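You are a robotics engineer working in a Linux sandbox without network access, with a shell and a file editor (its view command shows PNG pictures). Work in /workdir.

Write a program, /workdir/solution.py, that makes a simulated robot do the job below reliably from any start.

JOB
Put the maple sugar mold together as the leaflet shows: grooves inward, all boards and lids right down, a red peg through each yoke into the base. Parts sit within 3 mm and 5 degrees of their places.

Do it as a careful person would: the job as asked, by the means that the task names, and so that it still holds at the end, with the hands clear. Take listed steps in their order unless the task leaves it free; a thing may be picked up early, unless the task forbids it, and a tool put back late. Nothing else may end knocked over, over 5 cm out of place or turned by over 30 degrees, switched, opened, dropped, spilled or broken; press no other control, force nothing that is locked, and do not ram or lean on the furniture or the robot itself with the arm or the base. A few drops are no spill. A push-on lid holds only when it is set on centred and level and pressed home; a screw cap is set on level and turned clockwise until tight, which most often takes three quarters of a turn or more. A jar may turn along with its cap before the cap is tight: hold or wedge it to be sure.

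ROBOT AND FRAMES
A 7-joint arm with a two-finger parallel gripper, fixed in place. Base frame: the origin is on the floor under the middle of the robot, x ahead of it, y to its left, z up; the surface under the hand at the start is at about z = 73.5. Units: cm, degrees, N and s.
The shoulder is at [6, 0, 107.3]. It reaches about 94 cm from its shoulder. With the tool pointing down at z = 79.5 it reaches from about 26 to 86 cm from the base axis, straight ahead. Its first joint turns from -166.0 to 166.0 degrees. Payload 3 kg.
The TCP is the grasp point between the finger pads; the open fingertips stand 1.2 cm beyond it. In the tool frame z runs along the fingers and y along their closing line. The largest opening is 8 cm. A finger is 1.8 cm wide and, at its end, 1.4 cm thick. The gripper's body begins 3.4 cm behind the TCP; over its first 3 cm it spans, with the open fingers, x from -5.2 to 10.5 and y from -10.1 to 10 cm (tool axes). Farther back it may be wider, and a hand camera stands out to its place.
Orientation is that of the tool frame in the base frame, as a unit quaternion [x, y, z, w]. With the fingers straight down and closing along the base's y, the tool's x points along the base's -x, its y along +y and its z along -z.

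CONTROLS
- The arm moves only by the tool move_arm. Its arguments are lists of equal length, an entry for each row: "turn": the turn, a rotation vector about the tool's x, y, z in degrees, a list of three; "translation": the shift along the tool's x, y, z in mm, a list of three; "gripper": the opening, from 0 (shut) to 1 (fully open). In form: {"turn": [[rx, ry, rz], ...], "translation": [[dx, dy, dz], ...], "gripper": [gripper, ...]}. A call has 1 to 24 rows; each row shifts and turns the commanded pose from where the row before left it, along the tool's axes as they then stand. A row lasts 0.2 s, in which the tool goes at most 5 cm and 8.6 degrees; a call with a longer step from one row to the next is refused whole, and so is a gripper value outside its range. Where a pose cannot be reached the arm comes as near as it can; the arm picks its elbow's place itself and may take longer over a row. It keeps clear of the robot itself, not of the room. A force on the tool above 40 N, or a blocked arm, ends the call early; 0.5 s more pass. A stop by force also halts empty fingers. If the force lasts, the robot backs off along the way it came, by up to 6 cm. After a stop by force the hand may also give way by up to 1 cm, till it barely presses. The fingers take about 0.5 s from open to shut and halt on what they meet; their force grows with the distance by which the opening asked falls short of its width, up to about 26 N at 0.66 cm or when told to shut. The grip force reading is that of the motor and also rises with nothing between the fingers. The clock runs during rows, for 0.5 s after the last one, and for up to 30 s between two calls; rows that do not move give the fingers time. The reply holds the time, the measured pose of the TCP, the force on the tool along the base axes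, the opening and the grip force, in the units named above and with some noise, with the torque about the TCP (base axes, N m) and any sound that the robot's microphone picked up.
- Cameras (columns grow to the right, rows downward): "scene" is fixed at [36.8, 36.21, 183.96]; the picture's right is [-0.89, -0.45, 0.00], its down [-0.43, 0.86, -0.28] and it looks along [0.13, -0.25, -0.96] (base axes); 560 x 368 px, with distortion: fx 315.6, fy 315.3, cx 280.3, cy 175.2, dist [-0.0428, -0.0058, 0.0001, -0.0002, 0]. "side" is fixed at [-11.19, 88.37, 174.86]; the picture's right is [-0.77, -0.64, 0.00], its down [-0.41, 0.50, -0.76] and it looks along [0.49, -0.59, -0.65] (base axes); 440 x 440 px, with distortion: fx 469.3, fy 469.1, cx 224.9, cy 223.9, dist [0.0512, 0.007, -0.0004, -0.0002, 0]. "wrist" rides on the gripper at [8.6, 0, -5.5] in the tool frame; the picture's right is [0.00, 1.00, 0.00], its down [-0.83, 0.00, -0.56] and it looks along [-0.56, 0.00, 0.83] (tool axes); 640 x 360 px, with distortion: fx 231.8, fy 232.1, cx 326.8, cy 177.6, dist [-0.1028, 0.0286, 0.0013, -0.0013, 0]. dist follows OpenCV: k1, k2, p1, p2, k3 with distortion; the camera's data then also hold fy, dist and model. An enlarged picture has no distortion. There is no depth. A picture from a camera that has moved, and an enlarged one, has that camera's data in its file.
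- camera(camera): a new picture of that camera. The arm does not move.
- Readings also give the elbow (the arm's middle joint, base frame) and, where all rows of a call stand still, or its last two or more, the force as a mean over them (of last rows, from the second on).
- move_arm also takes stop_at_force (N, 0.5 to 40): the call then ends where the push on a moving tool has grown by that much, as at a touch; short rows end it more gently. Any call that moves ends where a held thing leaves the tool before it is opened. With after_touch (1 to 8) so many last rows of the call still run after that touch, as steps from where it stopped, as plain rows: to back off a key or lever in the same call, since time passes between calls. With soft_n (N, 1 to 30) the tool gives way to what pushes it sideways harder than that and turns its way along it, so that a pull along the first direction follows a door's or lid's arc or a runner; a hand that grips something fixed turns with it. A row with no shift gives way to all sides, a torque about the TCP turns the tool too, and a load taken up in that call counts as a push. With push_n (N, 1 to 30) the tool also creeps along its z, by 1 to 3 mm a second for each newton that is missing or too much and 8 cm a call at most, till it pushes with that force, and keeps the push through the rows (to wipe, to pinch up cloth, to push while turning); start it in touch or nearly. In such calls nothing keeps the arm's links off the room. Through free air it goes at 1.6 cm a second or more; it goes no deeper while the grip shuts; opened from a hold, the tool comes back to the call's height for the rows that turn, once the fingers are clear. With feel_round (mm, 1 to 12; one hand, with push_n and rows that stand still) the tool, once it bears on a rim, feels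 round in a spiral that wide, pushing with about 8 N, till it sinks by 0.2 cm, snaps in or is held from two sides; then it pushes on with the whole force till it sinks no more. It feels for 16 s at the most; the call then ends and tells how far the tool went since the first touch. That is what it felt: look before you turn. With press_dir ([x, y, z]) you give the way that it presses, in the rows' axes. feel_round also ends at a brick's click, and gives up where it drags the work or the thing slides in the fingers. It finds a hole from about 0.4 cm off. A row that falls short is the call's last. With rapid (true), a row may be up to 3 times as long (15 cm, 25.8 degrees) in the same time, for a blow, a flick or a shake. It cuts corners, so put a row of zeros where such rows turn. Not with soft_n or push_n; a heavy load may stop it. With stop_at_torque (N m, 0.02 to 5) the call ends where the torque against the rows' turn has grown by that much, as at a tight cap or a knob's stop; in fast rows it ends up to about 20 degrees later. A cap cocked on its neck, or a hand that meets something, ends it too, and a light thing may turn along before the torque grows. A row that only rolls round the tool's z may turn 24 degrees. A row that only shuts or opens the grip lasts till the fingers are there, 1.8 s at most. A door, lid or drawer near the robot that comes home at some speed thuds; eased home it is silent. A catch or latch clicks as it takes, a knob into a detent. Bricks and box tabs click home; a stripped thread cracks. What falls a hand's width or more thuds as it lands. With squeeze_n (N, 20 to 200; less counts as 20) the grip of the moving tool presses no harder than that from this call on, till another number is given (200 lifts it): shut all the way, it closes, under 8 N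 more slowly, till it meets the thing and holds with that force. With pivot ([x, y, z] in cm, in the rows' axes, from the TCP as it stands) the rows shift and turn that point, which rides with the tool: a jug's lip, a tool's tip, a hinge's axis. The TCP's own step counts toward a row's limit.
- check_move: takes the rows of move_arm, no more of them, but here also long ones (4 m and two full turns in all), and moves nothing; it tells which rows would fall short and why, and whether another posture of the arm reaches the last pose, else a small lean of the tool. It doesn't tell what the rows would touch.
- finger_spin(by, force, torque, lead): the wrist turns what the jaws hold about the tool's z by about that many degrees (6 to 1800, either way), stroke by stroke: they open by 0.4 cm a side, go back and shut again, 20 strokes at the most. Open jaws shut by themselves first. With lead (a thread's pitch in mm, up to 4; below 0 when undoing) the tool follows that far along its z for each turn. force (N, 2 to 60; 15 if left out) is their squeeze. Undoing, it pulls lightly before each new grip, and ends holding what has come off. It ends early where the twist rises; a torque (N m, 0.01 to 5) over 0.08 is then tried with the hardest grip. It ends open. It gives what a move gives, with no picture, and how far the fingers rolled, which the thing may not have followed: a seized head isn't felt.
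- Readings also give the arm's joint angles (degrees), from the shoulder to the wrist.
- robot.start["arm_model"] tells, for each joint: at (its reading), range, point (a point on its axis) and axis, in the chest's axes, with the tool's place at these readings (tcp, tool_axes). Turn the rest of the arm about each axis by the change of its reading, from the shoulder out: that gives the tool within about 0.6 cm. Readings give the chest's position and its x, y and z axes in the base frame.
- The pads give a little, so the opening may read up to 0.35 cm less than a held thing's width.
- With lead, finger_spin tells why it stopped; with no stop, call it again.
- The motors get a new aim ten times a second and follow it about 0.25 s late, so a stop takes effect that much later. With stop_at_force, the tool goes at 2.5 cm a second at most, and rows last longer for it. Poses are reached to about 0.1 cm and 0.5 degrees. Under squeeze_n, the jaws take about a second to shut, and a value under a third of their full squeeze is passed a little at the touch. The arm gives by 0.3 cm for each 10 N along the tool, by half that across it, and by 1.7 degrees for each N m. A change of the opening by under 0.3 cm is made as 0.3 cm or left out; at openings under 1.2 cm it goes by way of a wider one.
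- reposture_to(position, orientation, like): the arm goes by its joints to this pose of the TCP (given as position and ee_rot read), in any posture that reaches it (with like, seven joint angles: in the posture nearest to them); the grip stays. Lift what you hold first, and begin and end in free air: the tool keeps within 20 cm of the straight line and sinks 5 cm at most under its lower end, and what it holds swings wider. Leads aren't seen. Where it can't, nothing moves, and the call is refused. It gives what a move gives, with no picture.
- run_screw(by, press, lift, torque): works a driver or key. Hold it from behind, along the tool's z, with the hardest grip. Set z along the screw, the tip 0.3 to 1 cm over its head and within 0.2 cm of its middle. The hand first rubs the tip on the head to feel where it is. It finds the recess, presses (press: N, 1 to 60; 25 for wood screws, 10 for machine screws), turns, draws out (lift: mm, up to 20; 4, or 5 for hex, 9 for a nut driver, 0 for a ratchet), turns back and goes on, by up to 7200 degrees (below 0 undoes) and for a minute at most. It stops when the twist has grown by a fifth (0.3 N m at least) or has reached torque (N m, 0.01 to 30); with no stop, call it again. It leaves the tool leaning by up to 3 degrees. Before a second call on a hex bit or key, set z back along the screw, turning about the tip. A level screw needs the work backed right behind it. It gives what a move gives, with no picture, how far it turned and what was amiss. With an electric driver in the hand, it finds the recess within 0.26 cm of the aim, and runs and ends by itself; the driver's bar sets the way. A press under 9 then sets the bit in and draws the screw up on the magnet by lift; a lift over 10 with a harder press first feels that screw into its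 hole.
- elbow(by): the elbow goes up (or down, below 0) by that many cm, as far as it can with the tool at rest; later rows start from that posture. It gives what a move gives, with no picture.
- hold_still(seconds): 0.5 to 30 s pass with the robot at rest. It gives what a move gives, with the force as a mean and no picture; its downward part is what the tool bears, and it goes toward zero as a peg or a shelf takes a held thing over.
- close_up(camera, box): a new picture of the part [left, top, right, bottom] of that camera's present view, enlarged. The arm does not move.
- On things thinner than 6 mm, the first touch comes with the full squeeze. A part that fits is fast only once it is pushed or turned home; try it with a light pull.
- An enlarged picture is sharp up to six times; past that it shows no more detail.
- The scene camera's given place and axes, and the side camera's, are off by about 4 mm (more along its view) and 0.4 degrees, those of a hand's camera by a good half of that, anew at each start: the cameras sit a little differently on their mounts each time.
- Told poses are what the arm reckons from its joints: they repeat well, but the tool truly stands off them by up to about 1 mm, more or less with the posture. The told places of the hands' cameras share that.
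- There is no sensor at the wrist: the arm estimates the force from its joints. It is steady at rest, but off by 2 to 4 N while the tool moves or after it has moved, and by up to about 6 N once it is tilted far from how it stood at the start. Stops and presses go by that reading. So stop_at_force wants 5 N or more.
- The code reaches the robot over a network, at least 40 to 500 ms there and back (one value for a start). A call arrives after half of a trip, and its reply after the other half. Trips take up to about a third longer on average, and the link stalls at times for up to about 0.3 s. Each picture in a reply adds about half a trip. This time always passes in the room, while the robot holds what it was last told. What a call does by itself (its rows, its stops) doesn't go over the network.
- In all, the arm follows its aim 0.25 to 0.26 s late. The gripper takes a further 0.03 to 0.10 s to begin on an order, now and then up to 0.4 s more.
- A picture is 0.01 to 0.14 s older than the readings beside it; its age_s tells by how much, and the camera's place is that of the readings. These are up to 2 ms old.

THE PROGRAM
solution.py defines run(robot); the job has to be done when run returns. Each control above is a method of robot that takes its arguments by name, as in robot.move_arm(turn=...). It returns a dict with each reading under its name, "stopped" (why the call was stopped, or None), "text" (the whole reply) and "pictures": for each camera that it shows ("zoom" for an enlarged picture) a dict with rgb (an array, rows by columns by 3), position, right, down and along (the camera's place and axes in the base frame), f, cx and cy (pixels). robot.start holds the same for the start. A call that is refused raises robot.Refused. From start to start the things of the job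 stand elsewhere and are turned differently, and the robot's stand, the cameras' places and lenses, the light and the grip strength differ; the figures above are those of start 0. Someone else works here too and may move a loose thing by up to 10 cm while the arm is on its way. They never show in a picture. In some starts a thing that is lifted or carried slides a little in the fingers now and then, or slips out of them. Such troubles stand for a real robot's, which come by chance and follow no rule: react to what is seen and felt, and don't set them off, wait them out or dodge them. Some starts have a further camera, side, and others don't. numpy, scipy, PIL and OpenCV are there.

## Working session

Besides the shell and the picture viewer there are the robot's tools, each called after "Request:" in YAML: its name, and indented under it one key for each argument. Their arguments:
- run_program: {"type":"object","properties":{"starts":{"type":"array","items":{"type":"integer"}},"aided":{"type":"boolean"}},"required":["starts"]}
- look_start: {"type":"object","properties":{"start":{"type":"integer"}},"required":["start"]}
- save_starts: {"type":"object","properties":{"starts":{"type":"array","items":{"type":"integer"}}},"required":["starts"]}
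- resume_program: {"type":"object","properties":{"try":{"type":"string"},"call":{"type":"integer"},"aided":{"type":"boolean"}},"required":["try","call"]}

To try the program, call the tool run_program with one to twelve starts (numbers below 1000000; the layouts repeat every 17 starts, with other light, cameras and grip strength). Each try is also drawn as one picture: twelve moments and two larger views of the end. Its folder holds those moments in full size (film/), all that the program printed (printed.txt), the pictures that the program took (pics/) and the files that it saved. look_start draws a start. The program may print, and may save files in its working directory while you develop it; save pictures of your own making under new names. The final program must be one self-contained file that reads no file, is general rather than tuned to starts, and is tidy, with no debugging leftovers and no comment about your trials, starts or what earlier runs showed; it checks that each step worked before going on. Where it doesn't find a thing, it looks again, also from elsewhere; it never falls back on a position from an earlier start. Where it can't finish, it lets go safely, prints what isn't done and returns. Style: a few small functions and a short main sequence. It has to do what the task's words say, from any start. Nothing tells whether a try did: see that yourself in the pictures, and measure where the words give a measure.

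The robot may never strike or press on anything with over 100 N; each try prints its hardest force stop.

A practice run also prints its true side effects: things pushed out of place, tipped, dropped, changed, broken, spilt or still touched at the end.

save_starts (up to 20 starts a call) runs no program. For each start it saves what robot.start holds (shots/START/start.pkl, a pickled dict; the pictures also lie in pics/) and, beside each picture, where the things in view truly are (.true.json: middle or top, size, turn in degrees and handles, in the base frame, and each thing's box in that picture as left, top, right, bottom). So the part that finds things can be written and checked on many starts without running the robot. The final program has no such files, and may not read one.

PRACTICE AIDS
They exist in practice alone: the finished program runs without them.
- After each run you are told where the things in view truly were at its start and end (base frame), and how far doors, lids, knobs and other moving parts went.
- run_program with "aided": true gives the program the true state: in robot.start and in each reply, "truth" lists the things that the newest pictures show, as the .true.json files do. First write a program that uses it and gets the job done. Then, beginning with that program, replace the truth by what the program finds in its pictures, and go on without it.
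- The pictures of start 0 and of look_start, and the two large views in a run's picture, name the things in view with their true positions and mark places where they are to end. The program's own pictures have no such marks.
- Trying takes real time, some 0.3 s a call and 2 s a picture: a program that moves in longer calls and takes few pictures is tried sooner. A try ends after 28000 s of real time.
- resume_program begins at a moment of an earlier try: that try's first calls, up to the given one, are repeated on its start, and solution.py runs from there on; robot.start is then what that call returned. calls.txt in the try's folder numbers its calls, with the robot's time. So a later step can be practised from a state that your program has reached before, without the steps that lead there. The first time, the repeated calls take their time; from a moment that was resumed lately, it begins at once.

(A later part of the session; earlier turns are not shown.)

```bash
cd /workdir && wc -l src/* && cat src/p1_geometry.py src/p2_shapes.py src/p3_parts.py
```

```text
   78 src/p1_geometry.py
  123 src/p2_shapes.py
  120 src/p3_parts.py
  147 src/p4_vision.py
  152 src/p5_search.py
  175 src/p6_arm.py
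  180 src/p7_scene.py
  635 src/p8_job.py
   24 src/p9_main.py
 1634 total
"""Assemble the maple sugar mold: side boards, cross boards, yokes, pegs, lids.

Parts are located by fitting edge models of them to pictures of the wrist camera.
Lengths are in cm, angles in degrees, and a pose is a 4 x 4 matrix.
"""
import contextlib
import functools
import itertools

import cv2
import numpy as np
from numpy.linalg import inv, norm
from scipy import ndimage
from scipy.linalg import eigvalsh
from scipy.optimize import least_squares
from scipy.spatial import ConvexHull
from scipy.spatial.transform import Rotation
from scipy.special import expit

UP = np.array([0.0, 0.0, 1.0])


# ---------------------------------------------------------------- poses

def frame(rotation, place):
    pose = np.eye(4)
    pose[:3, :3], pose[:3, 3] = rotation, place
    return pose


def shift(x=0.0, y=0.0, z=0.0):
    return frame(np.eye(3), (x, y, z))


def raised(pose, height):
    return shift(z=height) @ pose


def turn(x=0.0, y=0.0, z=0.0):
    return frame(Rotation.from_rotvec((x, y, z), degrees=True).as_matrix(), 0)


def turns(vectors):
    """The poses that turn by each of these rotation vectors."""
    poses = np.tile(np.eye(4), (*vectors.shape[:-1], 1, 1))
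    poses[..., :3, :3] = Rotation.from_rotvec(vectors.reshape(-1, 3), degrees=True).as_matrix().reshape(*vectors.shape, 3)
    return poses


def step(six):
    """The pose that shifts by six[:3] and turns by the rotation vector six[3:]."""
    return shift(*six[:3]) @ turn(*six[3:])


def six_of(pose):
    return np.r_[pose[:3, 3], Rotation.from_matrix(pose[:3, :3]).as_rotvec(degrees=True)]


def apply(pose, points):
    return np.asarray(points) @ pose[:3, :3].T + pose[:3, 3]


def unit(vectors):
    return vectors / (norm(vectors, axis=-1, keepdims=True) + 1e-12)


def dot(a, b):
    return np.sum(a * b, axis=-1)


def heading(vector):
    return np.degrees(np.arctan2(vector[1], vector[0]))


def wrap(angle, period=360):
    return (angle + period / 2) % period - period / 2


# ---------------------------------------------------------------- shapes

YELLOW, ORANGE, RUST, BROWN, DARK, RED, PAPER = range(7)


def box(x, y, z):
    """A box from three ranges; a single number stands for a centred width."""
    return np.array([(-r / 2, r / 2) if np.isscalar(r) else sorted(r) for r in (x, y, z)], float).T


def gaps(middles, width, length):
    """The ranges that are left of a centred length when slots of this width are cut at the middles."""
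    ends = [-length / 2, *[m + side * width / 2 for m in middles for side in (-1, 1)], length / 2]
    return list(zip(ends[::2], ends[1::2]))


def box_edges(boxes, bevel, spacing):
    """Samples on the edges of a union of boxes: point, tangent, two face normals, radius."""
    cuts = [np.unique(boxes[:, :, axis].round(4)) for axis in range(3)]
    cells = np.stack(np.meshgrid(*[(c[1:] + c[:-1]) / 2 for c in cuts], indexing="ij"), -1)[..., None, :]
    solid = np.pad(((cells > boxes[:, 0]) & (cells < boxes[:, 1])).all(-1).any(-1), 1)
    for a, b, c in ((0, 1, 2), (1, 2, 0), (2, 0, 1)):
        grid, (tangent, u, v) = solid.transpose(a, b, c), np.eye(3)[[a, b, c]]
        for i, j, k in np.ndindex(len(cuts[a]) - 1, len(cuts[b]), len(cuts[c])):
            four = grid[i + 1, j:j + 2, k:k + 2]
            if four.sum() % 2:
                convex = four.sum() == 1
                su, sv = (1 - 2 * np.argwhere(four == convex)[0]) * (1 if convex else -1)
                low, high = cuts[a][i:i + 2]
                count = int((high - low) / spacing + 0.6)
                for t in low + (high - low) * (np.arange(count) + 0.5) / max(count, 1):
                    yield t * tangent + cuts[b][j] * u + cuts[c][k] * v, tangent, su * u, sv * v, bevel * convex


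class Shape:
    """A solid of boxes and upright rods (x, y, z0, z1, radius), with samples along its edges."""

    def __init__(self, boxes, rods, edges):
        self.boxes, self.rods, self.edges = np.reshape(boxes, (-1, 2, 3)), np.reshape(rods, (-1, 5)), edges
        self.points, self.tangents, self.face_a, self.face_b, self.radii, self.colours = map(np.array, zip(*edges))
        hulls = [*self.boxes, *[box((x - r, x + r), (y - r, y + r), (z0, z1)) for x, y, z0, z1, r in self.rods]]
        self.corners = np.reshape([list(itertools.product(*hull.T)) for hull in hulls], (-1, 3))
        self.middle = (self.points.min(0) + self.points.max(0)) / 2

    def __add__(self, other):
        return Shape(np.r_[self.boxes, other.boxes], np.r_[self.rods, other.rods], self.edges + other.edges)

    def placed(self, pose):
        """This shape after a shift and quarter turns about the vertical."""
        rods = [(*apply(pose, (x, y, z0)), z1 + pose[2, 3], radius) for x, y, z0, z1, radius in self.rods]
        edges = [(apply(pose, e[0]), *(pose[:3, :3] @ v for v in e[1:4]), *e[4:]) for e in self.edges]
        return Shape(np.sort(apply(pose, self.boxes), axis=1), rods, edges)

    def outline(self, eye):
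        """The edge samples as they show from eye, and beside each a point just outside the solid."""
        sight = unit(eye - self.points)
        graze, middle = unit(np.cross(self.tangents, sight)), self.face_a + self.face_b
        graze *= np.where(dot(graze, middle) < 0, -1, 1)[:, None]
        crease = dot(sight, self.face_a) * dot(sight, self.face_b) > 0
        outward = np.where(crease[:, None], unit(middle), graze)
        points = self.points + self.radii[:, None] * (outward - middle)
        return points, points + (0.05 + 0.3 * self.radii * norm(middle, axis=1))[:, None] * outward

    def holds(self, points, margin):
        """Which points lie in the solid or within margin of it."""
        spread = points[:, None]
        inside = ((spread > self.boxes[:, 0] - margin) & (spread < self.boxes[:, 1] + margin)).all(2).any(1)
        for x, y, z0, z1, radius in self.rods:
            inside |= (norm(points[:, :2] - (x, y), axis=1) < radius + margin) \
                & (abs(points[:, 2] - (z0 + z1) / 2) < (z1 - z0) / 2 + 0.2 + margin)
        return inside

    def hides(self, points, eye):
        """Which points cannot be seen from eye through this solid."""
        ray = eye - points + 1e-9
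        ends = (self.boxes[None] - points[:, None, None]) / ray[:, None, None]
        enter, leave = ends.min(2).max(2), ends.max(2).min(2)
        hidden = ((np.maximum(enter, 0) < leave) & (leave < 1)).any(1)
        for x, y, z0, z1, radius in self.rods:
            span = np.clip(np.sort(((z0, z1) - points[:, 2:]) / ray[:, 2:]), 0, 1)
            offset = points[:, :2] - (x, y)
            nearest = np.clip(-dot(offset, ray[:, :2]) / dot(ray[:, :2], ray[:, :2]), *span.T)
            hidden |= (span[:, 0] < span[:, 1]) & (norm(offset + nearest[:, None] * ray[:, :2], axis=1) < radius)
        return hidden


def block(colour, *boxes, bevel=0.0, spacing=0.35):
    return Shape(boxes, [], [(*edge, colour) for edge in box_edges(np.array(boxes), bevel, spacing)])


def rod(colour, z0, z1, radius):
    edges = [(z * UP, side * UP, 0 * UP, 0 * UP, radius, colour) for z in np.arange(z0 + 0.1, z1, 0.2) for side in (1, -1)]
    return Shape([], [(0, 0, z0, z1, radius)], edges)


def ring(colour, z, radius, x=0.0, face=UP):
    """The rim of a hole or of a rod's flat end."""
    spokes = [turn(z=angle)[:3, 0] for angle in range(0, 360, 15)]
    return Shape([], [], [((x, 0, z) + radius * out, np.cross(UP, out), face, out, 0, colour) for out in spokes])


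def collides(solids, others, margin):
    """Whether any of the solids comes within margin of one of the others; each is a shape and a pose."""
    for shape, pose in solids:
        mine = apply(pose, shape.corners)
        low, high = mine.min(0) - margin, mine.max(0) + margin
        for other, place in others:
            theirs = apply(place, other.corners)
            if (theirs.max(0) > low).all() and (theirs.min(0) < high).all() and (
                    other.holds(apply(inv(place) @ pose, shape.points), margin).any()
                    or shape.holds(apply(inv(pose) @ place, other.points), margin).any()):
                return True
    return False


def lowest(solids):
    return min(apply(pose, shape.corners)[:, 2].min() for shape, pose in solids)


def apart(shape, a, b):
    """How far a corner of the shape goes at most between two poses."""
    return norm(apply(a, shape.corners) - apply(b, shape.corners), axis=1).max()

# ---------------------------------------------------------------- the parts

TABLE = 73.5
GROOVES = (-10.4, -5.2, 0.0, 5.2, 10.4)
RACK_SLOTS = (-8.4, -4.2, 0.0, 4.2, 8.4)
STILL, ACROSS, DOWN = np.eye(4), turn(z=90), turn(y=180)
HALF_TURN = [STILL, turn(z=180)]


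class Kind:
    """A sort of thing.

    count: how many there are; seats: the kinds and poses of the parts that it holds;
    stance: how it stands; same: turns that leave it as it is;
    width, grip_z: where the fingers take it; entry: how deep it goes into its seat; foot: a corner of its foot.
    """

    def __init__(self, name, shape, count=1, seats=(), stance=STILL, same=HALF_TURN,
                 width=0.0, grip_z=0.0, entry=0.0, foot=(0, 0)):
        self.name, self.shape, self.count, self.seats, self.stance, self.same = name, shape, count, seats, stance, same
        self.width, self.grip_z, self.entry, self.foot = width, grip_z, entry, foot

    @functools.cache
    def filled(self, seats):
        """Its shape with parts in these seats."""
        return sum((self.seats[s][0].shape.placed(self.seats[s][1]) for s in seats), self.shape)


SIDE = Kind("side board", block(
    YELLOW, box(28, (-0.65, 0.25), (0, 4.8)), box(23, (-0.65, 0.25), (0, 5.6)),
    *[box(x, (-0.65, 0.25), (0, 5.6)) for x in gaps((0,), 26.62, 28)],
    *[box(x, 1.3, (0, 5.6)) for x in gaps(GROOVES, 0.94, 23)]),
    count=2, same=[STILL], width=1.3, grip_z=4.7, entry=0.8, foot=(14, 0))
CROSS = Kind("cross board", block(RUST, box(5.6, 0.8, (0, 4.8)), bevel=0.14, spacing=0.15),
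             count=5, width=0.8, grip_z=3.7, entry=4.8, foot=(2.8, 0))
YOKE = Kind("yoke", block(DARK, box(10, 1.6, (1.8, 3.2)), *[box(x, 1.6, (0, 3.2)) for x in gaps((0,), 7.9, 10)],
                          spacing=0.2) + ring(DARK, 3.2, 0.47),
            count=2, width=1.6, grip_z=3.4, entry=2.6, foot=(3.9, 0))
PEG = Kind("peg", ring(YELLOW, 0, 0.265, face=-UP) + rod(YELLOW, 0.35, 6.6, 0.4)
           + ring(RED, 6.5, 0.8, face=-UP) + rod(RED, 6.7, 8.3, 0.895) + ring(RED, 8.6, 0.665),
           count=2, same=[turn(z=a) for a in range(0, 360, 30)], width=1.8, grip_z=7.9, entry=6.5)
LID = Kind("lid", block(ORANGE, box(6.2, 5, (0.8, 1.5)), box(4.76, 4.16, (0, 0.8)), bevel=0.12, spacing=0.2)
           + ring(DARK, 1.56, 0.86, face=-UP) + rod(DARK, 1.7, 3.3, 0.895) + ring(DARK, 3.6, 0.665),
           count=4, width=1.8, grip_z=3.0, entry=0.8, foot=(2.4, 2.1))
PARTS = (SIDE, CROSS, YOKE, PEG, LID)

BASE = Kind("base", block(
    ORANGE, box(31.2, 11.6, (0, 1.6)), *[box(31.2, y, (0, 2.4)) for y in gaps((-3.15, 3.15), 1.45, 11.6)],
    *[box(x, 11.6, (0, 2.4)) for x in gaps((0,), 28.17, 31.2)], spacing=0.5)
    + ring(ORANGE, 2.4, 0.46, -12.4) + ring(ORANGE, 2.4, 0.46, 12.4),
    seats=[(SIDE, side @ shift(0, -3.15, 1.6)) for side in HALF_TURN]
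    + [(CROSS, shift(x, 0, 2.4) @ ACROSS) for x in GROOVES]
    + [(YOKE, shift(x, 0, 4.6) @ ACROSS) for x in (-12.4, 12.4)]
    + [(PEG, shift(x, 0, 1.3)) for x in (-12.4, 12.4)]
    + [(LID, shift(x, 0, 6.4) @ ACROSS) for x in (-7.8, -2.6, 2.6, 7.8)])
RIM_HEIGHT = 2.4
# The base's top edges: a frame in the middle of each, with y pointing inward, and its half length.
RIMS = [(turn(z=angle) @ shift(0, -across, RIM_HEIGHT), along)
        for angle, across, along in ((0, 5.8, 15.6), (90, 15.6, 5.8), (180, 5.8, 15.6), (270, 15.6, 5.8))]
SIDE_RACK = Kind("side board rack", block(
    BROWN, box(13, 9.6, (0, 0.6)), *[box(13, y, (0, 1.95)) for y in gaps((-2.7, 2.7), 1.45, 9.6)]),
    seats=[(SIDE, side @ shift(0, -2.7, 0.6)) for side in HALF_TURN])
CROSS_RACK = Kind("cross board rack", block(
    BROWN, box(7.4, 21, (0, 0.6)), *[box(7.4, y, (0, 1.8)) for y in gaps(RACK_SLOTS, 0.96, 21)],
    *[box(x, 21, (0, 1.8)) for x in gaps((0,), 5.8, 7.4)]),
    seats=[(CROSS, shift(0, y, 0.6)) for y in RACK_SLOTS])
PEG_BLOCK = Kind("peg block", block(BROWN, box(9.4, 4.3, (0, 4.7)), spacing=0.25),
                 seats=[(PEG, shift(x, 0, 0.6)) for x in (-2.45, 2.45)])
LEAFLET = Kind("leaflet", block(PAPER, box((-0.2, 0), 42, (0, 30)), spacing=0.7), stance=shift(z=0.55) @ turn(y=30))
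FIXTURES = (SIDE_RACK, CROSS_RACK, PEG_BLOCK, LEAFLET)

BODY = block(DARK, box(6.4, 20.2, (-10.5, -3.5)), box((-5.2, 0), 5, (-10.5, -4)), box((6, 10.5), 6, (-10.5, -4.3)),
             box(10, 10, (-28, -9)), spacing=1)
FINGER = block(DARK, box(1.9, (0.06, 1.5), (-1.0, 1.15)), box(2.2, (0.6, 2.2), (-2.2, -0.7)), box(2.4, (1, 2.9), (-3.6, -2)))


def hand_at(tool, opening):
    return [(BODY, tool)] + [(FINGER, tool @ side @ shift(y=opening / 2)) for side in HALF_TURN]


class Thing:
    """Something on the table, with the parts that sit in its seats."""

    def __init__(self, kind, pose, seats=()):
        self.kind, self.pose = kind, pose
        self.parts = {seat: Thing(kind.seats[seat][0], pose @ kind.seats[seat][1]) for seat in seats}

    @property
    def whole(self):
        return self.kind.filled(tuple(sorted(self.parts)))

    @property
    def middle(self):
        return apply(self.pose, self.kind.shape.middle)

    @property
    def corners(self):
        return apply(self.pose, self.kind.shape.corners)

    @property
    def upright(self):
        return self.pose[2, 2] > 0.99

    def members(self):
        return [self, *self.parts.values()]

    def move_to(self, pose):
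        motion = pose @ inv(self.pose)
        for member in self.members():
            member.pose = motion @ member.pose


@contextlib.contextmanager
def moved(part, pose):
    """Suppose for a while that the part had this pose."""
    actual, part.pose = part.pose, pose
    yield
    part.pose = actual
```

```bash
cd /workdir && cat src/p4_vision.py src/p5_search.py
```

```text
# ---------------------------------------------------------------- fitting shapes to pictures

MOUNT = shift(8.565, 0, -5.513) @ turn(y=-34.24) @ turn(z=90)
LIGHT_AND_HUES = np.array([[1, 1, 1], [6, -6, 0], [0, 5, -5]], np.float32) / 3
RANDOM = np.random.default_rng(0)


class View:
    """An enlarged, undistorted picture from the wrist, with the poses of the tool and of the camera."""

    def __init__(self, picture, mount):
        told = frame(np.c_[picture["right"], picture["down"], picture["along"]], picture["position"])
        self.tool = step(six_of(told)) @ inv(MOUNT)
        self.camera, self.hand = self.tool @ mount, []
        self.f, self.centre = picture["f"], np.array([picture["cx"], picture["cy"]])
        self.rgb = picture["rgb"].astype(np.float32)
        self.tones = np.log(cv2.GaussianBlur(self.rgb, (0, 0), 0.7) + 14) @ LIGHT_AND_HUES.T

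    def pixels(self, points):
        seen = apply(inv(self.camera), points)
        return self.centre + self.f * seen[..., :2] / np.maximum(seen[..., 2:], 0.1)

    def covers(self, pixels, margin=3):
        return ((pixels > margin) & (pixels < np.array(self.rgb.shape[1::-1]) - 1 - margin)).all(-1)

    def sample(self, pixels):
        return cv2.remap(self.tones, pixels.astype(np.float32), None, cv2.INTER_LINEAR,
                         borderMode=cv2.BORDER_REPLICATE)


def visible_edges(view, shape, pose, others):
    """The points and tangents, in the base frame, of those edge samples that the view can show."""
    eye = view.camera[:3, 3]
    points, probes = (apply(pose, p) for p in shape.outline(apply(inv(pose), eye)))
    keep = np.flatnonzero(view.covers(view.pixels(points)))
    for other, place in [(shape, pose), *view.hand, *others]:
        local = inv(place)
        keep = keep[~other.hides(apply(local, probes[keep]), apply(local, eye))]
    return points[keep], shape.tangents[keep] @ pose[:3, :3].T


def edge_profiles(view, points, tangents, pivot, reach):
    """Edge strength across each sample, and how a small step of the pivot frame moves the sample."""
    pixels = view.pixels(points)
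    along = unit(view.pixels(points + 0.01 * tangents) - pixels)
    across = along[:, ::-1] * (1, -1)
    moves = [(view.pixels(apply(pivot @ step(d) @ inv(pivot), points)) - pixels) / 1e-3 for d in 1e-3 * np.eye(6)]
    line = pixels[:, None] + np.arange(-reach - 1, reach + 2)[:, None] * across[:, None]
    tones = np.mean([view.sample(line + k * along[:, None]) for k in (-3, -1.5, 0, 1.5, 3)], 0)
    return norm(tones[:, 2:] - tones[:, :-2], axis=2), dot(np.array(moves), across).T


def best_step(strength, motion, sigma):
    """Annealed random search for the step that lays the most samples on edges."""
    reach = strength.shape[1] // 2
    merit = strength ** 2 / (strength ** 2 + 0.15 ** 2)
    best, spread = np.zeros((1, 6)), 1.0
    blur = max(1.0, np.median(norm(motion * sigma, axis=1)) / 4)
    for _ in range(5):
        wide = ndimage.gaussian_filter1d(ndimage.maximum_filter1d(merit, int(blur) | 1), max(blur / 2, 0.6))
        tries = np.r_[best, best[RANDOM.integers(len(best), size=900)] + RANDOM.normal(size=(900, 6)) * sigma * spread]
        column = np.clip(np.rint(tries @ motion.T).astype(int) + reach, 0, 2 * reach)
        score = wide[np.arange(len(wide)), column].mean(1) - 0.004 * ((tries / sigma) ** 2).sum(1)
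        best, spread, blur = tries[np.argsort(-score)[:12]], spread * 0.5, max(1.0, blur * 0.55)
    return best[0]


def edge_peaks(strength):
    """For each column of the profiles: the place of its peak, if it is one, and the peak's merit."""
    left, mid, right = strength[:, :-2], strength[:, 1:-1], strength[:, 2:]
    peak = (mid > left) & (mid >= right)
    places = np.arange(mid.shape[1]) - mid.shape[1] // 2 + (right - left) / (2 * np.maximum(2 * mid - left - right, 1e-6))
    return np.where(peak, places, 99), peak * mid ** 2 / (mid ** 2 + 0.12 ** 2)


class Fit:
    """The pose of a shape in some views, sought within about sigma (a step of the pivot frame) of a guess.

    support is the share of its edges that the pictures bear out, in the direction where that is least.
    """

    def __init__(self, views, shape, guess, sigma, others=(), pivot=None):
        self.views, self.guess, self.pivot = views, guess, guess if pivot is None else pivot
        self.pose, self.moved, self.information = guess, np.zeros(6), np.zeros((6, 6))
        self.support = self.share = 0.0
        sigma = np.array(sigma, float)
        for window in (None, 2.5, 1.5, 1.0):
            seen = [(view, *visible_edges(view, shape, self.pose, others)) for view in views]
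            self.count = sum(len(points) for _, points, _ in seen)
            if self.count < 12:
                return
            strength, motion = self.profiles(seen, 6)
            if window:
                change = self.polish(strength, motion, sigma, window)
            else:
                reach = int(np.clip(3 * np.percentile(norm(motion * sigma, axis=1), 90), 6, 90))
                change = best_step(*self.profiles(seen, reach, 1 + self.count // 500), sigma)
            self.moved = six_of(step(self.moved) @ step(change))
            self.pose = self.pivot @ step(self.moved) @ inv(self.pivot) @ guess

    def profiles(self, seen, reach, thin=1):
        each = [edge_profiles(view, points[::thin], tangents[::thin], self.pivot @ step(self.moved), reach)
                for view, points, tangents in seen if len(points)]
        return map(np.concatenate, zip(*each))

    def polish(self, strength, motion, sigma, window):
        """Robust least squares on the nearest edge peaks."""
        places, merit = edge_peaks(strength)
        change, rows = np.zeros(6), np.arange(len(places))
        for _ in range(6):
            miss = places - (motion @ change)[:, None]
            weights = merit * np.exp(-0.5 * (miss / window) ** 2)
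            pick = weights.argmax(1)
            weighted = motion.T * weights[rows, pick] / 1.5 ** 2
            self.information = weighted @ motion
            change = change + np.linalg.solve(self.information + np.diag(sigma ** -2.0),
                                              weighted @ miss[rows, pick] - (self.moved + change) / sigma ** 2)
        matched, ways = (merit * (abs(miss) < 1.5)).max(1) > 0.4, unit(motion[:, :3])
        self.share, spare = matched.mean(), 6 * np.eye(3)
        self.support = eigvalsh(ways[matched].T @ ways[matched] + self.share * spare, ways.T @ ways + spare)[0]
        return change

    def steadied(self, sigma):
        """The pose blended with a guess that is good to sigma, unless the picture contradicts it."""
        noise = inv(self.information + 1e-3 * np.eye(6)) + np.diag([0.01, 0.01, 0.01, 0.04, 0.04, 0.04]) ** 2
        prior = np.diag(np.square(sigma))
        weighted = np.linalg.solve(noise + prior, self.moved)
        if self.moved @ weighted > 20:
            return self.pose
        return self.pivot @ step(prior @ weighted) @ inv(self.pivot) @ self.guess


def calibrated_mount(fits):
    """The camera's seat on the hand that makes all these fits of one flat-lying thing agree."""
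    arm_noise = 0.03 ** 2 * np.eye(6)
    weights = [np.linalg.cholesky(inv(inv(f.information) / 4 + arm_noise)).T for f in fits]
    seen = [inv(f.views[0].camera) @ f.pose for f in fits]
    lying = shift(*fits[0].pose[:2, 3], TABLE) @ turn(z=heading(fits[0].pose[:, 0]))

    def misfit(x):
        errors = [w @ six_of(inv(lying @ step(x[6:])) @ f.views[0].tool @ MOUNT @ step(x[:6]) @ s)
                  for w, f, s in zip(weights, fits, seen)]
        return np.concatenate([*errors, x / ([0.25] * 6 + [5, 5, 0.07, 0.06, 0.06, 5])])

    return MOUNT @ step(least_squares(misfit, np.zeros(12)).x[:6])


# ---------------------------------------------------------------- searching pictures for a shape

# Against the table top: the ranges of hue (from red toward yellow), of saturation and of lightness.
COLOUR_RANGES = {
    YELLOW: ((53, 72), (0.14, 0.9), (-1.5, 2)), ORANGE: ((42, 56), (0.2, 0.9), (-1.8, 2)),
    RUST: ((18, 42), (0.42, 1.4), (-2.2, 2)), BROWN: ((22, 52), (0.14, 0.58), (-2.4, -0.2)),
    DARK: ((-20, 42), (0.05, 0.36), (-3, -0.25)), RED: ((-8, 17), (0.45, 2), (-2, 2)),
    PAPER: ((5, 60), (0.035, 0.2), (-0.5, 2))}
ON_TABLE = np.array([1, 1, 0.1, 0.05, 0.05, 5.0])
TUMBLED = np.array([1, 1, 1, 8, 8, 8.0])


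def light_and_tint(view):
    red, green, blue = np.log(cv2.GaussianBlur(view.rgb, (0, 0), 1.0) + 6).transpose(2, 0, 1)
    return (red + green + blue) / 3, red - green + 1j * (green - blue)


def table_grid(spacing):
    """A square grid of points on the table's level, all around the robot."""
    return np.mgrid[-110:110:spacing, -110:110:spacing, TABLE:TABLE + 0.5][..., 0].transpose(1, 2, 0)


def lookup(image, pixels):
    """The image's values at the nearest pixels; those beyond its border get the border's."""
    columns, rows = np.moveaxis(np.clip(pixels + 0.5, 0, np.array(image.shape[1::-1]) - 1).astype(np.int32), -1, 0)
    return image[rows, columns]


def charted(chart, points):
    """The values at these points of a chart that has one for each point of table_grid(1)."""
    return lookup(chart, points[..., 1::-1] + 110)


def table_tint(views):
    """The commonest tint in the middle of the views."""
    tints = np.ravel([light_and_tint(view)[1][60:220:4, 200:440:4] for view in views])
    tries = RANDOM.choice(tints, 300)
    commonest = tries[(abs(tries[:, None] - tints) < 0.02).sum(1).argmax()]
    return tints[abs(tints - commonest) < 0.04].mean()


def silhouette(view, shape, pose):
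    mask = np.zeros(view.rgb.shape[:2], np.uint8)
    for corners in apply(pose, shape.corners).reshape(-1, 8, 3):
        if apply(inv(view.camera), corners)[:, 2].min() > 1:
            cv2.fillConvexPoly(mask, cv2.convexHull(np.rint(view.pixels(corners)).astype(np.int32)), 1)
    return cv2.dilate(mask, np.ones((3, 3))) > 0


def within(values, low, high, softness):
    return expit((values - low) / softness) * expit((high - values) / softness)


def evidence(view, tint, known):
    """For each pixel, what speaks for each colour and for edges of each direction, leaving out known things."""
    light, tints = light_and_tint(view)
    hue, saturation = np.angle(tints - tint, deg=True), abs(tints - tint)
    light -= np.percentile(light[saturation <= np.percentile(saturation, 15)], 70)
    colours = np.zeros((*light.shape, len(COLOUR_RANGES)), np.float32)
    for colour, (hues, saturations, lights) in COLOUR_RANGES.items():
        plausible = within(saturation, *saturations, 0.015) * within(light, *lights, 0.06)
        colours[..., colour] = plausible * (0.7 * within(hue, hues[0] - 7, hues[1] + 9, 2) + 0.3 * within(hue, *hues, 2))
    dy, dx = np.gradient(view.tones, axis=(0, 1))
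    edges = np.dstack([dot(dx, dx), 2 * dot(dx, dy), dot(dy, dy)])
    maps = np.dstack([colours - 0.5, edges / (edges[..., :1] + edges[..., 2:] + 0.06 ** 2)])
    for shape, pose in known:
        maps[silhouette(view, shape, pose), np.bincount(shape.colours).argmax()] = 0
        traced = np.zeros(light.shape, np.uint8)
        for pixel in view.pixels(visible_edges(view, shape, pose, [])[0]):
            cv2.circle(traced, np.rint(pixel).astype(int).tolist(), 2, 1, -1)
        maps[traced > 0, -3:] = 0
    for shape, pose in view.hand:
        maps[silhouette(view, shape, pose)] = 0
    maps = ndimage.gaussian_filter(maps, (1.5, 1.5, 0))
    maps[[0, -1]] = maps[:, [0, -1]] = 0
    return maps


class Search:
    """Finds a shape by its colours and edges in several views."""

    def __init__(self, views, tint, shape, known):
        self.views, self.shape, self.known = views, shape, known
        self.maps = [evidence(view, tint, known) for view in views]
        outward = shape.face_a + shape.face_b
        on_rod = ~outward.any(1)
        spokes = unit(RANDOM.normal(size=outward.shape) * (1, 1, 0)) * (shape.radii[:, None] + 0.7)
        outside = shape.points + np.where(on_rod[:, None], spokes, 0.6 * outward)
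        free = RANDOM.permutation(np.flatnonzero(~shape.holds(outside, 0.3)))
        pick = free[np.argsort(np.arange(len(free)) % 7, kind="stable")][:96]
        self.colours = shape.colours[pick]
        self.probes = np.float32([(shape.points - 0.22 * outward)[pick], outside[pick], shape.points[pick],
                                  (shape.points + 0.2 * shape.tangents)[pick]])

    def score(self, poses, count=96):
        """High where the shape's colours fill its outline and end there, at edges."""
        total, probes, colours = 0, self.probes[:, :count], self.colours[:count]
        for view, maps in zip(self.views, self.maps):
            local = np.float32(inv(view.camera) @ poses)
            seen = local[:, :3, :3] @ probes.reshape(-1, 3).T + local[:, :3, 3:]
            x, y = (view.f * seen[:, i] / np.maximum(seen[:, 2], 0.1) + view.centre[i] for i in (0, 1))
            cells = (np.clip(y + 0.5, 0, maps.shape[0] - 1).astype(np.int32) * maps.shape[1]
                     + np.clip(x + 0.5, 0, maps.shape[1] - 1).astype(np.int32)) * maps.shape[2]
            (inside, outside, edge, _), x, y = (np.split(a, 4, axis=1) for a in (cells, x, y))
            nx, ny, flat = y[3] - y[2], x[2] - x[3], maps.ravel()
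            edge = edge + len(COLOUR_RANGES)
            across = (flat[edge] * nx * nx + flat[edge + 1] * nx * ny + flat[edge + 2] * ny * ny) / (nx * nx + ny * ny + 1e-6)
            total = total + (flat[inside + colours] - 0.6 * flat[outside + colours] + across).mean(1)
        return total

    def places(self):
        """Places on the table where the shape's colours show."""
        places = table_grid(0.8).reshape(-1, 3) + UP * min(3, self.shape.middle[2])
        places = places[abs(norm(places[:, :2], axis=1) - 62) < 38]
        shown = sum(lookup(maps[..., np.unique(self.colours)].max(2), view.pixels(places))
                    for view, maps in zip(self.views, self.maps))
        return places[np.argsort(-shown)[:np.clip((shown > 0.15).sum(), 200, 4000)]]

    def candidates(self, stances, places, sigma):
        """The best poses after a random climb from these stances and places, the best first."""
        count = 30000
        poses = turns(RANDOM.uniform(0, 360, (count, 1)) * UP) @ np.array(stances)[RANDOM.integers(len(stances), size=count)]
        poses[:, :2, 3] += (RANDOM.choice(places, count) - poses[:, :3, :3] @ self.shape.middle)[:, :2]
        poses[:, 2, 3] += TABLE
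        poses = poses[np.argsort(-np.concatenate([self.score(part, 24) for part in np.split(poses, 10)]))[:1500]]
        corners = np.c_[self.shape.corners, np.ones(len(self.shape.corners))]
        for keep, size in ((200, 1.0), (120, 0.8), (80, 0.6), (60, 0.45), (50, 0.3), (40, 0.2), (40, 0.15)):
            poses = poses[np.argsort(-self.score(poses))[:keep]]
            noise = RANDOM.normal(size=(keep, 30, 6)) * sigma * size * (np.arange(30) > 0)[:, None]
            tries = turns(noise[..., 3:]) @ poses[:, None]
            tries[..., :3, 3] += (poses[:, None] - tries)[..., :3, :] @ np.r_[self.shape.middle, 1] + noise[..., :3]
            tries[..., 2, 3] += np.maximum(0, TABLE - 0.15 - (tries[..., 2, :] @ corners.T).min(-1))
            poses = tries[np.arange(keep), self.score(tries.reshape(-1, 4, 4)).reshape(keep, 30).argmax(1)]
        chosen = []
        for pose in poses[np.argsort(-self.score(poses))]:
            if all(apart(self.shape, pose, other) > 2 for other in chosen):
                chosen.append(pose)
        return chosen[:6]

    def judge(self, pose, sigma):
        """How well edges and colours bear this pose out, from 0 to 1, and the pose fitted to the edges."""
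        fit = Fit(self.views, self.shape, pose, sigma * 0.35, self.known, shift(*apply(pose, self.shape.middle)))
        inside = apply(fit.pose, self.probes[0])
        shown = np.concatenate([lookup(maps, view.pixels(inside))[np.arange(len(inside)), self.colours]
                                for view, maps in zip(self.views, self.maps)])
        colour = 0.5 + 0.5 * shown.sum() / (abs(shown).sum() + 3)
        taken = any(shape.holds(apply(inv(place), inside), -0.1).mean() > 0.1 for shape, place in self.known)
        return 0 if taken else fit.support * colour, fit.pose

    def ranked(self, poses, sigma):
        return sorted((self.judge(pose, sigma) for pose in poses), key=lambda verdict: -verdict[0])
```

```bash
cd /workdir && cat src/p6_arm.py src/p7_scene.py
```

```text
# ---------------------------------------------------------------- the arm

SHOULDER = np.array([6.0, 0.0, 107.3])
TRAVEL_LEVEL = TABLE + 11.5


class Trouble(Exception):
    """A step did not work; what follows has to look afresh."""


def azimuth(place):
    return heading(place[:3] - SHOULDER)


def posture(tool):
    """The hand's spin, sideways lean and inward lean, counted from the arm's direction."""
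    tool = turn(z=-azimuth(tool[:, 3])) @ tool
    axis = np.cross(tool[:3, 2], UP)
    lean = unit(axis) * np.degrees(np.arctan2(norm(axis), -tool[2, 2]))
    return wrap(heading(-(turn(*-lean) @ tool)[:, 0]) - 45) + 45, lean[0], lean[1]


def posed(place, spin, sideways, inward):
    return shift(*place) @ turn(z=azimuth(place)) @ turn(sideways, inward) @ turn(z=spin) @ DOWN


def stretch_and_fold(tool):
    """How far the arm has to reach from the shoulder to its wrist, and how far the wrist is then bent."""
    hand = apply(tool, (0, 0, -20.7)) - SHOULDER
    along, aside = hand @ tool[:3, 2], norm(np.cross(hand, tool[:3, 2])) - 8.8
    stretch = np.hypot(along, aside)
    forearm = np.arccos(min(1, (stretch ** 2 + 39.3 ** 2 - 32.7 ** 2) / (2 * 39.3 * stretch)))
    return stretch, np.degrees(np.arctan2(aside, along) - forearm) - 12


def reachable(tool):
    (spin, sideways, inward), (stretch, fold) = posture(tool), stretch_and_fold(tool)
    return 30 < stretch < 71.3 and fold < 115 and abs(spin - 45) + 0.8 * abs(sideways) < 147 \
        and inward > -48 and tool[2, 2] < 0.05 and backed(tool, 22)[2, 3] > TABLE + 11


def strain(tool):
    """How awkward a pose is for the arm."""
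    (spin, sideways, inward), (stretch, fold) = posture(tool), stretch_and_fold(tool)
    return ((spin - 45) / 240) ** 2 + (sideways ** 2 + inward ** 2) / 28 ** 2 \
        + max(0, 40 - stretch) ** 2 / 40 + max(0, fold - 95) ** 2 / 200 + min(0, fold) ** 2 / 300


def backed(tool, distance):
    return tool @ shift(z=-distance)


def route(start, goal, level, berth):
    """Five lists of poses: back by berth, up to level, across, down, and ahead by berth to goal.

    The wrist is not wound past its stop; the wider the berth, the more the hand straightens up at the top.
    """
    ends = [np.r_[pose[:3, 3], posture(pose)] for pose in (start, backed(start, berth), backed(goal, berth), goal)]
    tops = [np.r_[end[:2], max(end[2], level), end[3], end[4:] * (1 - berth / 20)] for end in ends[1:3]]
    corners = ends[:2] + tops + ends[2:]
    for a, b in zip(corners, corners[1:]):
        swing = abs(b[3] - a[3]) + abs(azimuth(b) - azimuth(a)) + norm(b[4:] - a[4:])
        shares = np.linspace(0, 1, int(np.ceil(max(norm(b[:3] - a[:3]) / 3, swing / 7) * 1.2 - 1e-6)) + 1)[1:]
        yield [posed(at[:3], *at[3:]) for at in a + np.outer(shares + np.sin(np.pi * shares / 2) ** 2, b - a) / 2]


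class Arm:
    """The robot's arm; load is the part in its fingers, with a pose in the tool frame."""

    def __init__(self, robot):
        self.robot, self.mount, self.skew, self.gripper, self.load = robot, MOUNT, STILL, 1.0, None
        self.read(robot.start)

    def read(self, reply):
        self.stopped, self.opening, self.joints = reply["stopped"], reply["grip_width"], reply["joint angles"]
        self.told = frame(Rotation.from_quat(reply["ee_rot"]).as_matrix(), reply["position"]); self.reply = reply

    @property
    def pose(self):
        return self.told @ self.skew

    def solids(self, tool):
        return hand_at(tool, self.opening) + ([(self.load.kind.shape, tool @ self.load.pose)] if self.load else [])

    def follow(self, poses, rest=0, **options):
        """Go through these poses, a row each. True if nothing stopped the arm."""
        rows = [six_of(inv(a) @ b) for a, b in zip([self.pose, *poses], poses)] + [np.zeros(6)] * rest
        for first in range(0, len(rows), 24):
            part = np.array(rows[first:first + 24])
            self.read(self.robot.move_arm(turn=part[:, 3:].tolist(), translation=(10 * part[:, :3]).tolist(),
                                          gripper=[self.gripper] * len(part), **options))
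            if self.stopped: LOG('STOP', self.stopped[:46], self.reply["wrist_force"], self.reply['position'], self.reply['clock'])
            if self.load and self.opening < 0.3:
                name, self.load = self.load.kind.name, None
                raise Trouble(f"the {name} fell out of the fingers")
            if self.stopped:
                return False
        return True

    def move(self, goal, stride=2.0, **options):
        """A straight move with rows of at most stride."""
        way = six_of(inv(self.pose) @ goal)
        count = int(max(norm(way[:3]) / stride, norm(way[3:]) / min(7, 4 * stride))) + 1
        return self.follow([self.pose @ step(way * (i + 1) / count) for i in range(count)], **options)

    def snags(self, legs, obstacles):
        """How bad a route is: it should cross over high, touch nothing and stay within reach."""
        back, up, across, down, ahead = legs
        high = [solid for tool in (back + up)[-1:] + across for solid in self.solids(tool)]
        if high and (lowest(high) < TRAVEL_LEVEL or collides(high, obstacles, 1.4)):
            return np.inf
        return sum(5 * collides(self.solids(tool), obstacles, 0.1) for tool in (back + up)[1:] + down + ahead) \
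            + sum(stretch > 71.6 or fold > 120 for stretch, fold in map(stretch_and_fold, sum(legs, [])))

    def travel(self, goal, obstacles):
        """Go to goal by the lowest route that is clear."""
        if abs(self.joints[2]) > 75 and not self.load:
            LOG('untangle', self.joints)
            self.untangle()
        best, berths = (np.inf, None), (0, 6, 12) if max(self.pose[2, 2], goal[2, 2]) < -0.75 else (6, 12)
        for rise, berth in sorted(itertools.product(np.arange(0, 40, 1.5), berths), key=lambda way: way[0] + 2 * way[1]):
            legs = list(route(self.pose, goal, TRAVEL_LEVEL + rise, berth))
            best = min((self.snags(legs, obstacles) + 1e-3 * (rise + 2 * berth), legs), best, key=lambda option: option[0])
            if best[0] < 1:
                break
        if best[0] >= 1 or berth: LOG('route', best[0], rise, berth, [len(l) for l in best[1]])
        if not self.follow(sum(best[1], []), rest=1):
            raise Trouble("the arm was stopped on its way")
        miss = six_of(inv(self.pose) @ goal)
        if norm(miss[:3]) > 1.5 or norm(miss[3:]) > 6:
            LOG('miss', miss, posture(goal), self.reply['joint angles'])
            self.untangle()
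            raise Trouble("the arm fell short")

    def untangle(self):
        """Rise and take up the arm's usual posture."""
        self.move(raised(self.pose, max(0, SHOULDER[2] - self.pose[2, 3])), 4)
        angle = azimuth(self.pose[:, 3])
        home = posed(SHOULDER + 48 * turn(z=angle)[:3, 0], 0, 0, 0)
        self.read(self.robot.reposture_to(position=home[:3, 3].tolist(), like=[angle, 0, 0, 115, 0, 65, 0],
                                          orientation=Rotation.from_matrix(home[:3, :3]).as_quat().tolist()))

    def settle(self, goal, marks, tolerance):
        """Nudge the sticking joints until the marks (points in the tool frame) lie under or over their goals."""
        for _ in range(9):
            errors = apply(goal, marks) - apply(self.pose, marks)
            if norm(errors[:, :2], axis=1).max() < tolerance and abs(errors[:, 2].mean()) < 0.1:
                break
            twist = six_of(goal @ inv(self.pose))[3:]
            twist = np.where(abs(twist) > 0.17, twist, 0)
            middle = apply(self.pose, marks.mean(0))
            gain = 1.0 if norm(errors.mean(0)) > 0.15 else 0.6
            self.move(shift(*middle + gain * errors.mean(0)) @ turn(*gain * twist) @ shift(*-middle) @ self.pose)
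        LOG('settle', _, (errors[:, :2] * 10).round(1).tolist())

    def set_opening(self, opening):
        self.gripper = float(np.clip(opening / 8, 0, 1))
        self.follow([], rest=3)

    def look(self, points=None):
        """A picture from the wrist, enlarged around these points."""
        self.read(self.robot.hold_still(seconds=0.5))
        low, high = np.array([0, 0]), np.array([640, 360])
        if points is not None:
            seen = apply(inv(self.pose @ self.mount), points)
            pixels = np.clip((327, 178) + 232 * seen[:, :2] / np.maximum(seen[:, 2:], 0.1), low, high)
            half = np.array([16, 9]) * np.clip(max((np.ptp(pixels, axis=0) / 2 + 10) / (16, 9)), 5, 20)
            middle = np.clip((pixels.min(0) + pixels.max(0)) / 2, low + half, high - half)
            low, high = middle - half, middle + half
        reply = self.robot.close_up(camera="wrist", box=[int(v) for v in (*low, *high)])
        view = View(reply["pictures"]["zoom"], self.mount)
        view.hand, self.skew = self.solids(view.tool), frame((inv(self.told) @ view.tool)[:3, :3], 0)
        return view


# ---------------------------------------------------------------- what stands where

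LOOSE = np.array([0.35, 0.35, 0.05, 0.1, 0.1, 2.0])
NUDGED = np.array([0.25, 0.25, 0.06, 0.15, 0.15, 0.8])
SEATED = np.array([0.2, 0.2, 0.2, 1.2, 1.2, 1.2])
SEEN, HALF_HIDDEN = 0.5, 0.22
FACES_UP = (STILL, turn(x=180), turn(y=90), turn(y=-90), turn(x=90), turn(x=-90))


def resting(shape, rotation):
    """The shape's pose with this rotation, its middle over the origin and its lowest corner at zero."""
    pose = rotation @ shift(*-shape.middle)
    return raised(pose, -lowest([(shape, pose)]))


@functools.cache
def tumbles(shape):
    """Stances of a fallen part: resting on the table, or tilted any way and perhaps on top of something."""
    hull = ConvexHull(shape.points)
    a, b, c = shape.points[hull.simplices].transpose(1, 0, 2)
    areas = norm(np.cross(b - a, c - a), axis=1)
    normals = np.r_[RANDOM.choice(hull.equations[:, :3], 500, p=areas / areas.sum()), unit(RANDOM.normal(size=(500, 3)))]
    rotations = turns(unit(np.cross(UP, normals) + 1e-6 * (1 - UP)) * np.degrees(np.arccos(-normals[:, 2:].clip(-1, 1))))
    return [raised(resting(shape, rotation), max(0, RANDOM.uniform(-9, 7))) for rotation in rotations]


def flipped(shape, pose):
    """The pose and its half turns about each of the shape's axes."""
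    return [pose @ shift(*shape.middle) @ turn(*axis) @ shift(*-shape.middle) for axis in 180 * np.eye(4, 3)]


def righted(kind, pose):
    """Of the poses that are all the same to a part, the one that is best to grip."""
    if kind is CROSS and pose[2, 2] < 0:
        return flipped(kind.shape, pose)[0]
    return pose @ turn(z=heading(pose[2])) if kind is PEG and pose[2, 2] < 0.99 else pose


def toppled(shape, pose):
    """The pose turned onto the nearest face, about its lowest edge."""
    face = max(FACES_UP, key=lambda f: f[2, :3] @ pose[2, :3])
    level = frame(Rotation.align_vectors([UP], [pose[:3, :3] @ face[2, :3]])[0].as_matrix(), 0) @ pose
    heights = apply(pose, shape.corners)[:, 2]
    edge = shape.corners[heights < heights.min() + 0.5].mean(0)
    return shift(*apply(pose, edge) - apply(level, edge)) @ level


def levelled(kind, pose):
    """A measured pose, made level and set on the table where it nearly is so."""
    level = toppled(kind.shape, pose)
    level = shift(*apply(pose, kind.shape.middle) - apply(level, kind.shape.middle)) @ level
    if apart(kind.shape, level, pose) > 0.25:
        return pose
    gap = lowest([(kind.shape, level)]) - TABLE
    return raised(level, -gap) if gap < 0.25 else level


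class Scene:
    """The things that are known to be on the table, and those that have yet to be found."""

    def __init__(self):
        self.base = Thing(BASE, STILL)
        self.things, self.absent = [], [self.base, *[Thing(k, STILL, range(len(k.seats))) for k in FIXTURES]]
        self.views, self.failed, self.tint, self.room, self.beyond = [], [], None, None, None

    def members(self):
        return [member for thing in self.things for member in thing.members()]

    def solids(self, *but):
        return [(member.kind.shape, member.pose) for member in self.members() if member not in but]

    def spare(self, kind):
        return [m for m in self.members() if m.kind is kind and m not in self.base.members()]

    def lacks(self, kind, load):
        return sum(thing.kind is kind for thing in self.members() + [load] * bool(load)) < kind.count

    def doubt(self, tool):
        """A cost for trying again with the tool where a try has failed."""
        return 3 * sum(apart(BODY, tool, failed) < 4 for failed in self.failed)

    def open_seats(self):
        """The empty seats of the leaflet's first step that is not complete."""
        empty = [seat for seat in range(len(BASE.seats)) if seat not in self.base.parts]
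        return [seat for seat in empty if BASE.seats[seat][0] is BASE.seats[empty[0]][0]]

    def remove(self, part):
        self.things = [thing for thing in self.things if thing is not part]
        for thing in self.things:
            thing.parts = {seat: other for seat, other in thing.parts.items() if other is not part}

    def confirm(self, thing, views, sigma):
        """Fit a thing, with what it holds, near where it was. Gives the share of it that is seen there."""
        fit = Fit(views, thing.whole, thing.pose, sigma, self.solids(*thing.members()), shift(*thing.middle))
        LOG('confirm', thing.kind.name, fit.support, fit.count, fit.moved); len(views) == 1 and DRAW(views[0], thing.whole, fit.pose, self.solids(*thing.members()))
        if fit.support > SEEN:
            thing.move_to(fit.pose)
        return fit.support

    def find(self, thing):
        """Search for a thing that stands on the table. True if it is found."""
        search = Search(self.views, self.tint, thing.whole, self.solids())
        merit, pose = search.ranked(search.candidates([thing.kind.stance], search.places(), ON_TABLE), ON_TABLE)[0]
        LOG('find', thing.kind.name, list(thing.parts), merit, six_of(pose))
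        if merit > 0.4:
            thing.move_to(pose)
            self.things.append(thing)
        return merit > 0.4

    def check_rack(self, rack, load):
        """Which of the rack's seats hold a part."""
        for seat, (kind, nominal) in enumerate(rack.kind.seats):
            if seat in rack.parts or self.lacks(kind, load):
                enough = HALF_HIDDEN if self.lacks(kind, load) and seat in rack.parts else SEEN
                rack.parts.pop(seat, None)
                if self.confirm(Thing(kind, rack.pose @ nominal), self.views, SEATED * (1, 1, 0.3, 1, 1, 1)) > enough:
                    rack.parts[seat] = Thing(kind, rack.pose @ nominal)

    def update(self, views, load):
        """Bring everything up to date with new views of the whole table."""
        self.views, self.tint = views, table_tint(views)
        unsure = [(0, thing) for thing in self.absent]
        for thing in list(self.things):
            support = self.confirm(thing, views, LOOSE)
            if support <= (0.7 if thing.kind in PARTS and not thing.upright else SEEN):
                self.remove(thing)
                unsure += [(support, thing)] * (thing.kind not in PARTS)
        self.absent = []
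        for support, thing in unsure:
            if not self.find(thing) and not (thing.parts and thing is not self.base and self.find(Thing(thing.kind, STILL))):
                (self.things if support > HALF_HIDDEN else self.absent).append(thing)
        for rack in self.things:
            if rack is not self.base:
                self.check_rack(rack, load)
        for kind in (YOKE, LID):
            while self.lacks(kind, load) and self.find(Thing(kind, STILL)):
                pass
        if self.things:
            self.chart()
        SNAP('survey', self, views)

    def sits_right(self, seat, views):
        """Whether the part in this seat of the base is right down, as far as the views show it."""
        part, nominal = self.base.parts[seat], self.base.pose @ BASE.seats[seat][1]
        fit = Fit(views, part.kind.shape, nominal, SEATED, self.solids(part), nominal @ shift(*part.kind.shape.middle))
        LOG('sits', seat, fit.support, fit.count, fit.moved, apart(part.kind.shape, fit.pose, nominal)); DRAW(views[0], part.kind.shape, fit.pose, self.solids(part))
        return fit.count < 25 * len(views) or fit.support > 0.45 and apart(part.kind.shape, fit.pose, nominal) < 0.62

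    def fallen(self, kind, views, hints):
        """The likeliest poses of a part that may lie any way, each with its merit, the best first."""
        search = Search(views, self.tint, kind.shape, self.solids())
        poses = search.candidates(tumbles(kind.shape), search.places(), TUMBLED)
        for rough in poses[:2]:
            nearby = apply(rough, kind.shape.middle) + 0.7 * RANDOM.normal(size=(500, 3))
            poses += search.candidates(tumbles(kind.shape), nearby, TUMBLED * 0.7)[:3]
        ranked = search.ranked(poses + hints, TUMBLED)
        flips = [flip for _, pose in ranked[:3] for flip in flipped(kind.shape, pose)]
        return sorted(search.ranked(flips, TUMBLED / 2) + ranked[3:], key=lambda verdict: -verdict[0])

    def adopt(self, kind, pose):
        """Add a part that was found again: to the mold if it sits in a seat, else as a loose one."""
        pose = levelled(kind, righted(kind, pose))
        for seat, (wanted, nominal) in enumerate(BASE.seats):
            if wanted is kind and seat not in self.base.parts and any(
                    apart(kind.shape, pose @ same, self.base.pose @ nominal) < 0.5 for same in kind.same):
                self.base.parts[seat] = Thing(kind, self.base.pose @ nominal)
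                return
        self.things.append(Thing(kind, pose))

    def chart(self):
        """For each square cm: how far around it the table is bare, and how far it lies beyond all the things."""
        grid = table_grid(1)
        bare = np.any([view.covers(view.pixels(grid))
                       & (abs(lookup(light_and_tint(view)[1], view.pixels(grid)) - self.tint) < 0.07)
                       for view in self.views], 0)
        cells = np.concatenate([(thing.corners - grid[0, 0])[:, 1::-1] for thing in self.things]).astype(np.int32)
        amid = cv2.fillConvexPoly(np.zeros(bare.shape, np.uint8), cv2.convexHull(cells), 1)
        beyond = ndimage.distance_transform_edt(amid == 0)
        self.room, self.beyond = ndimage.distance_transform_edt(bare & (beyond < 3)), beyond
```

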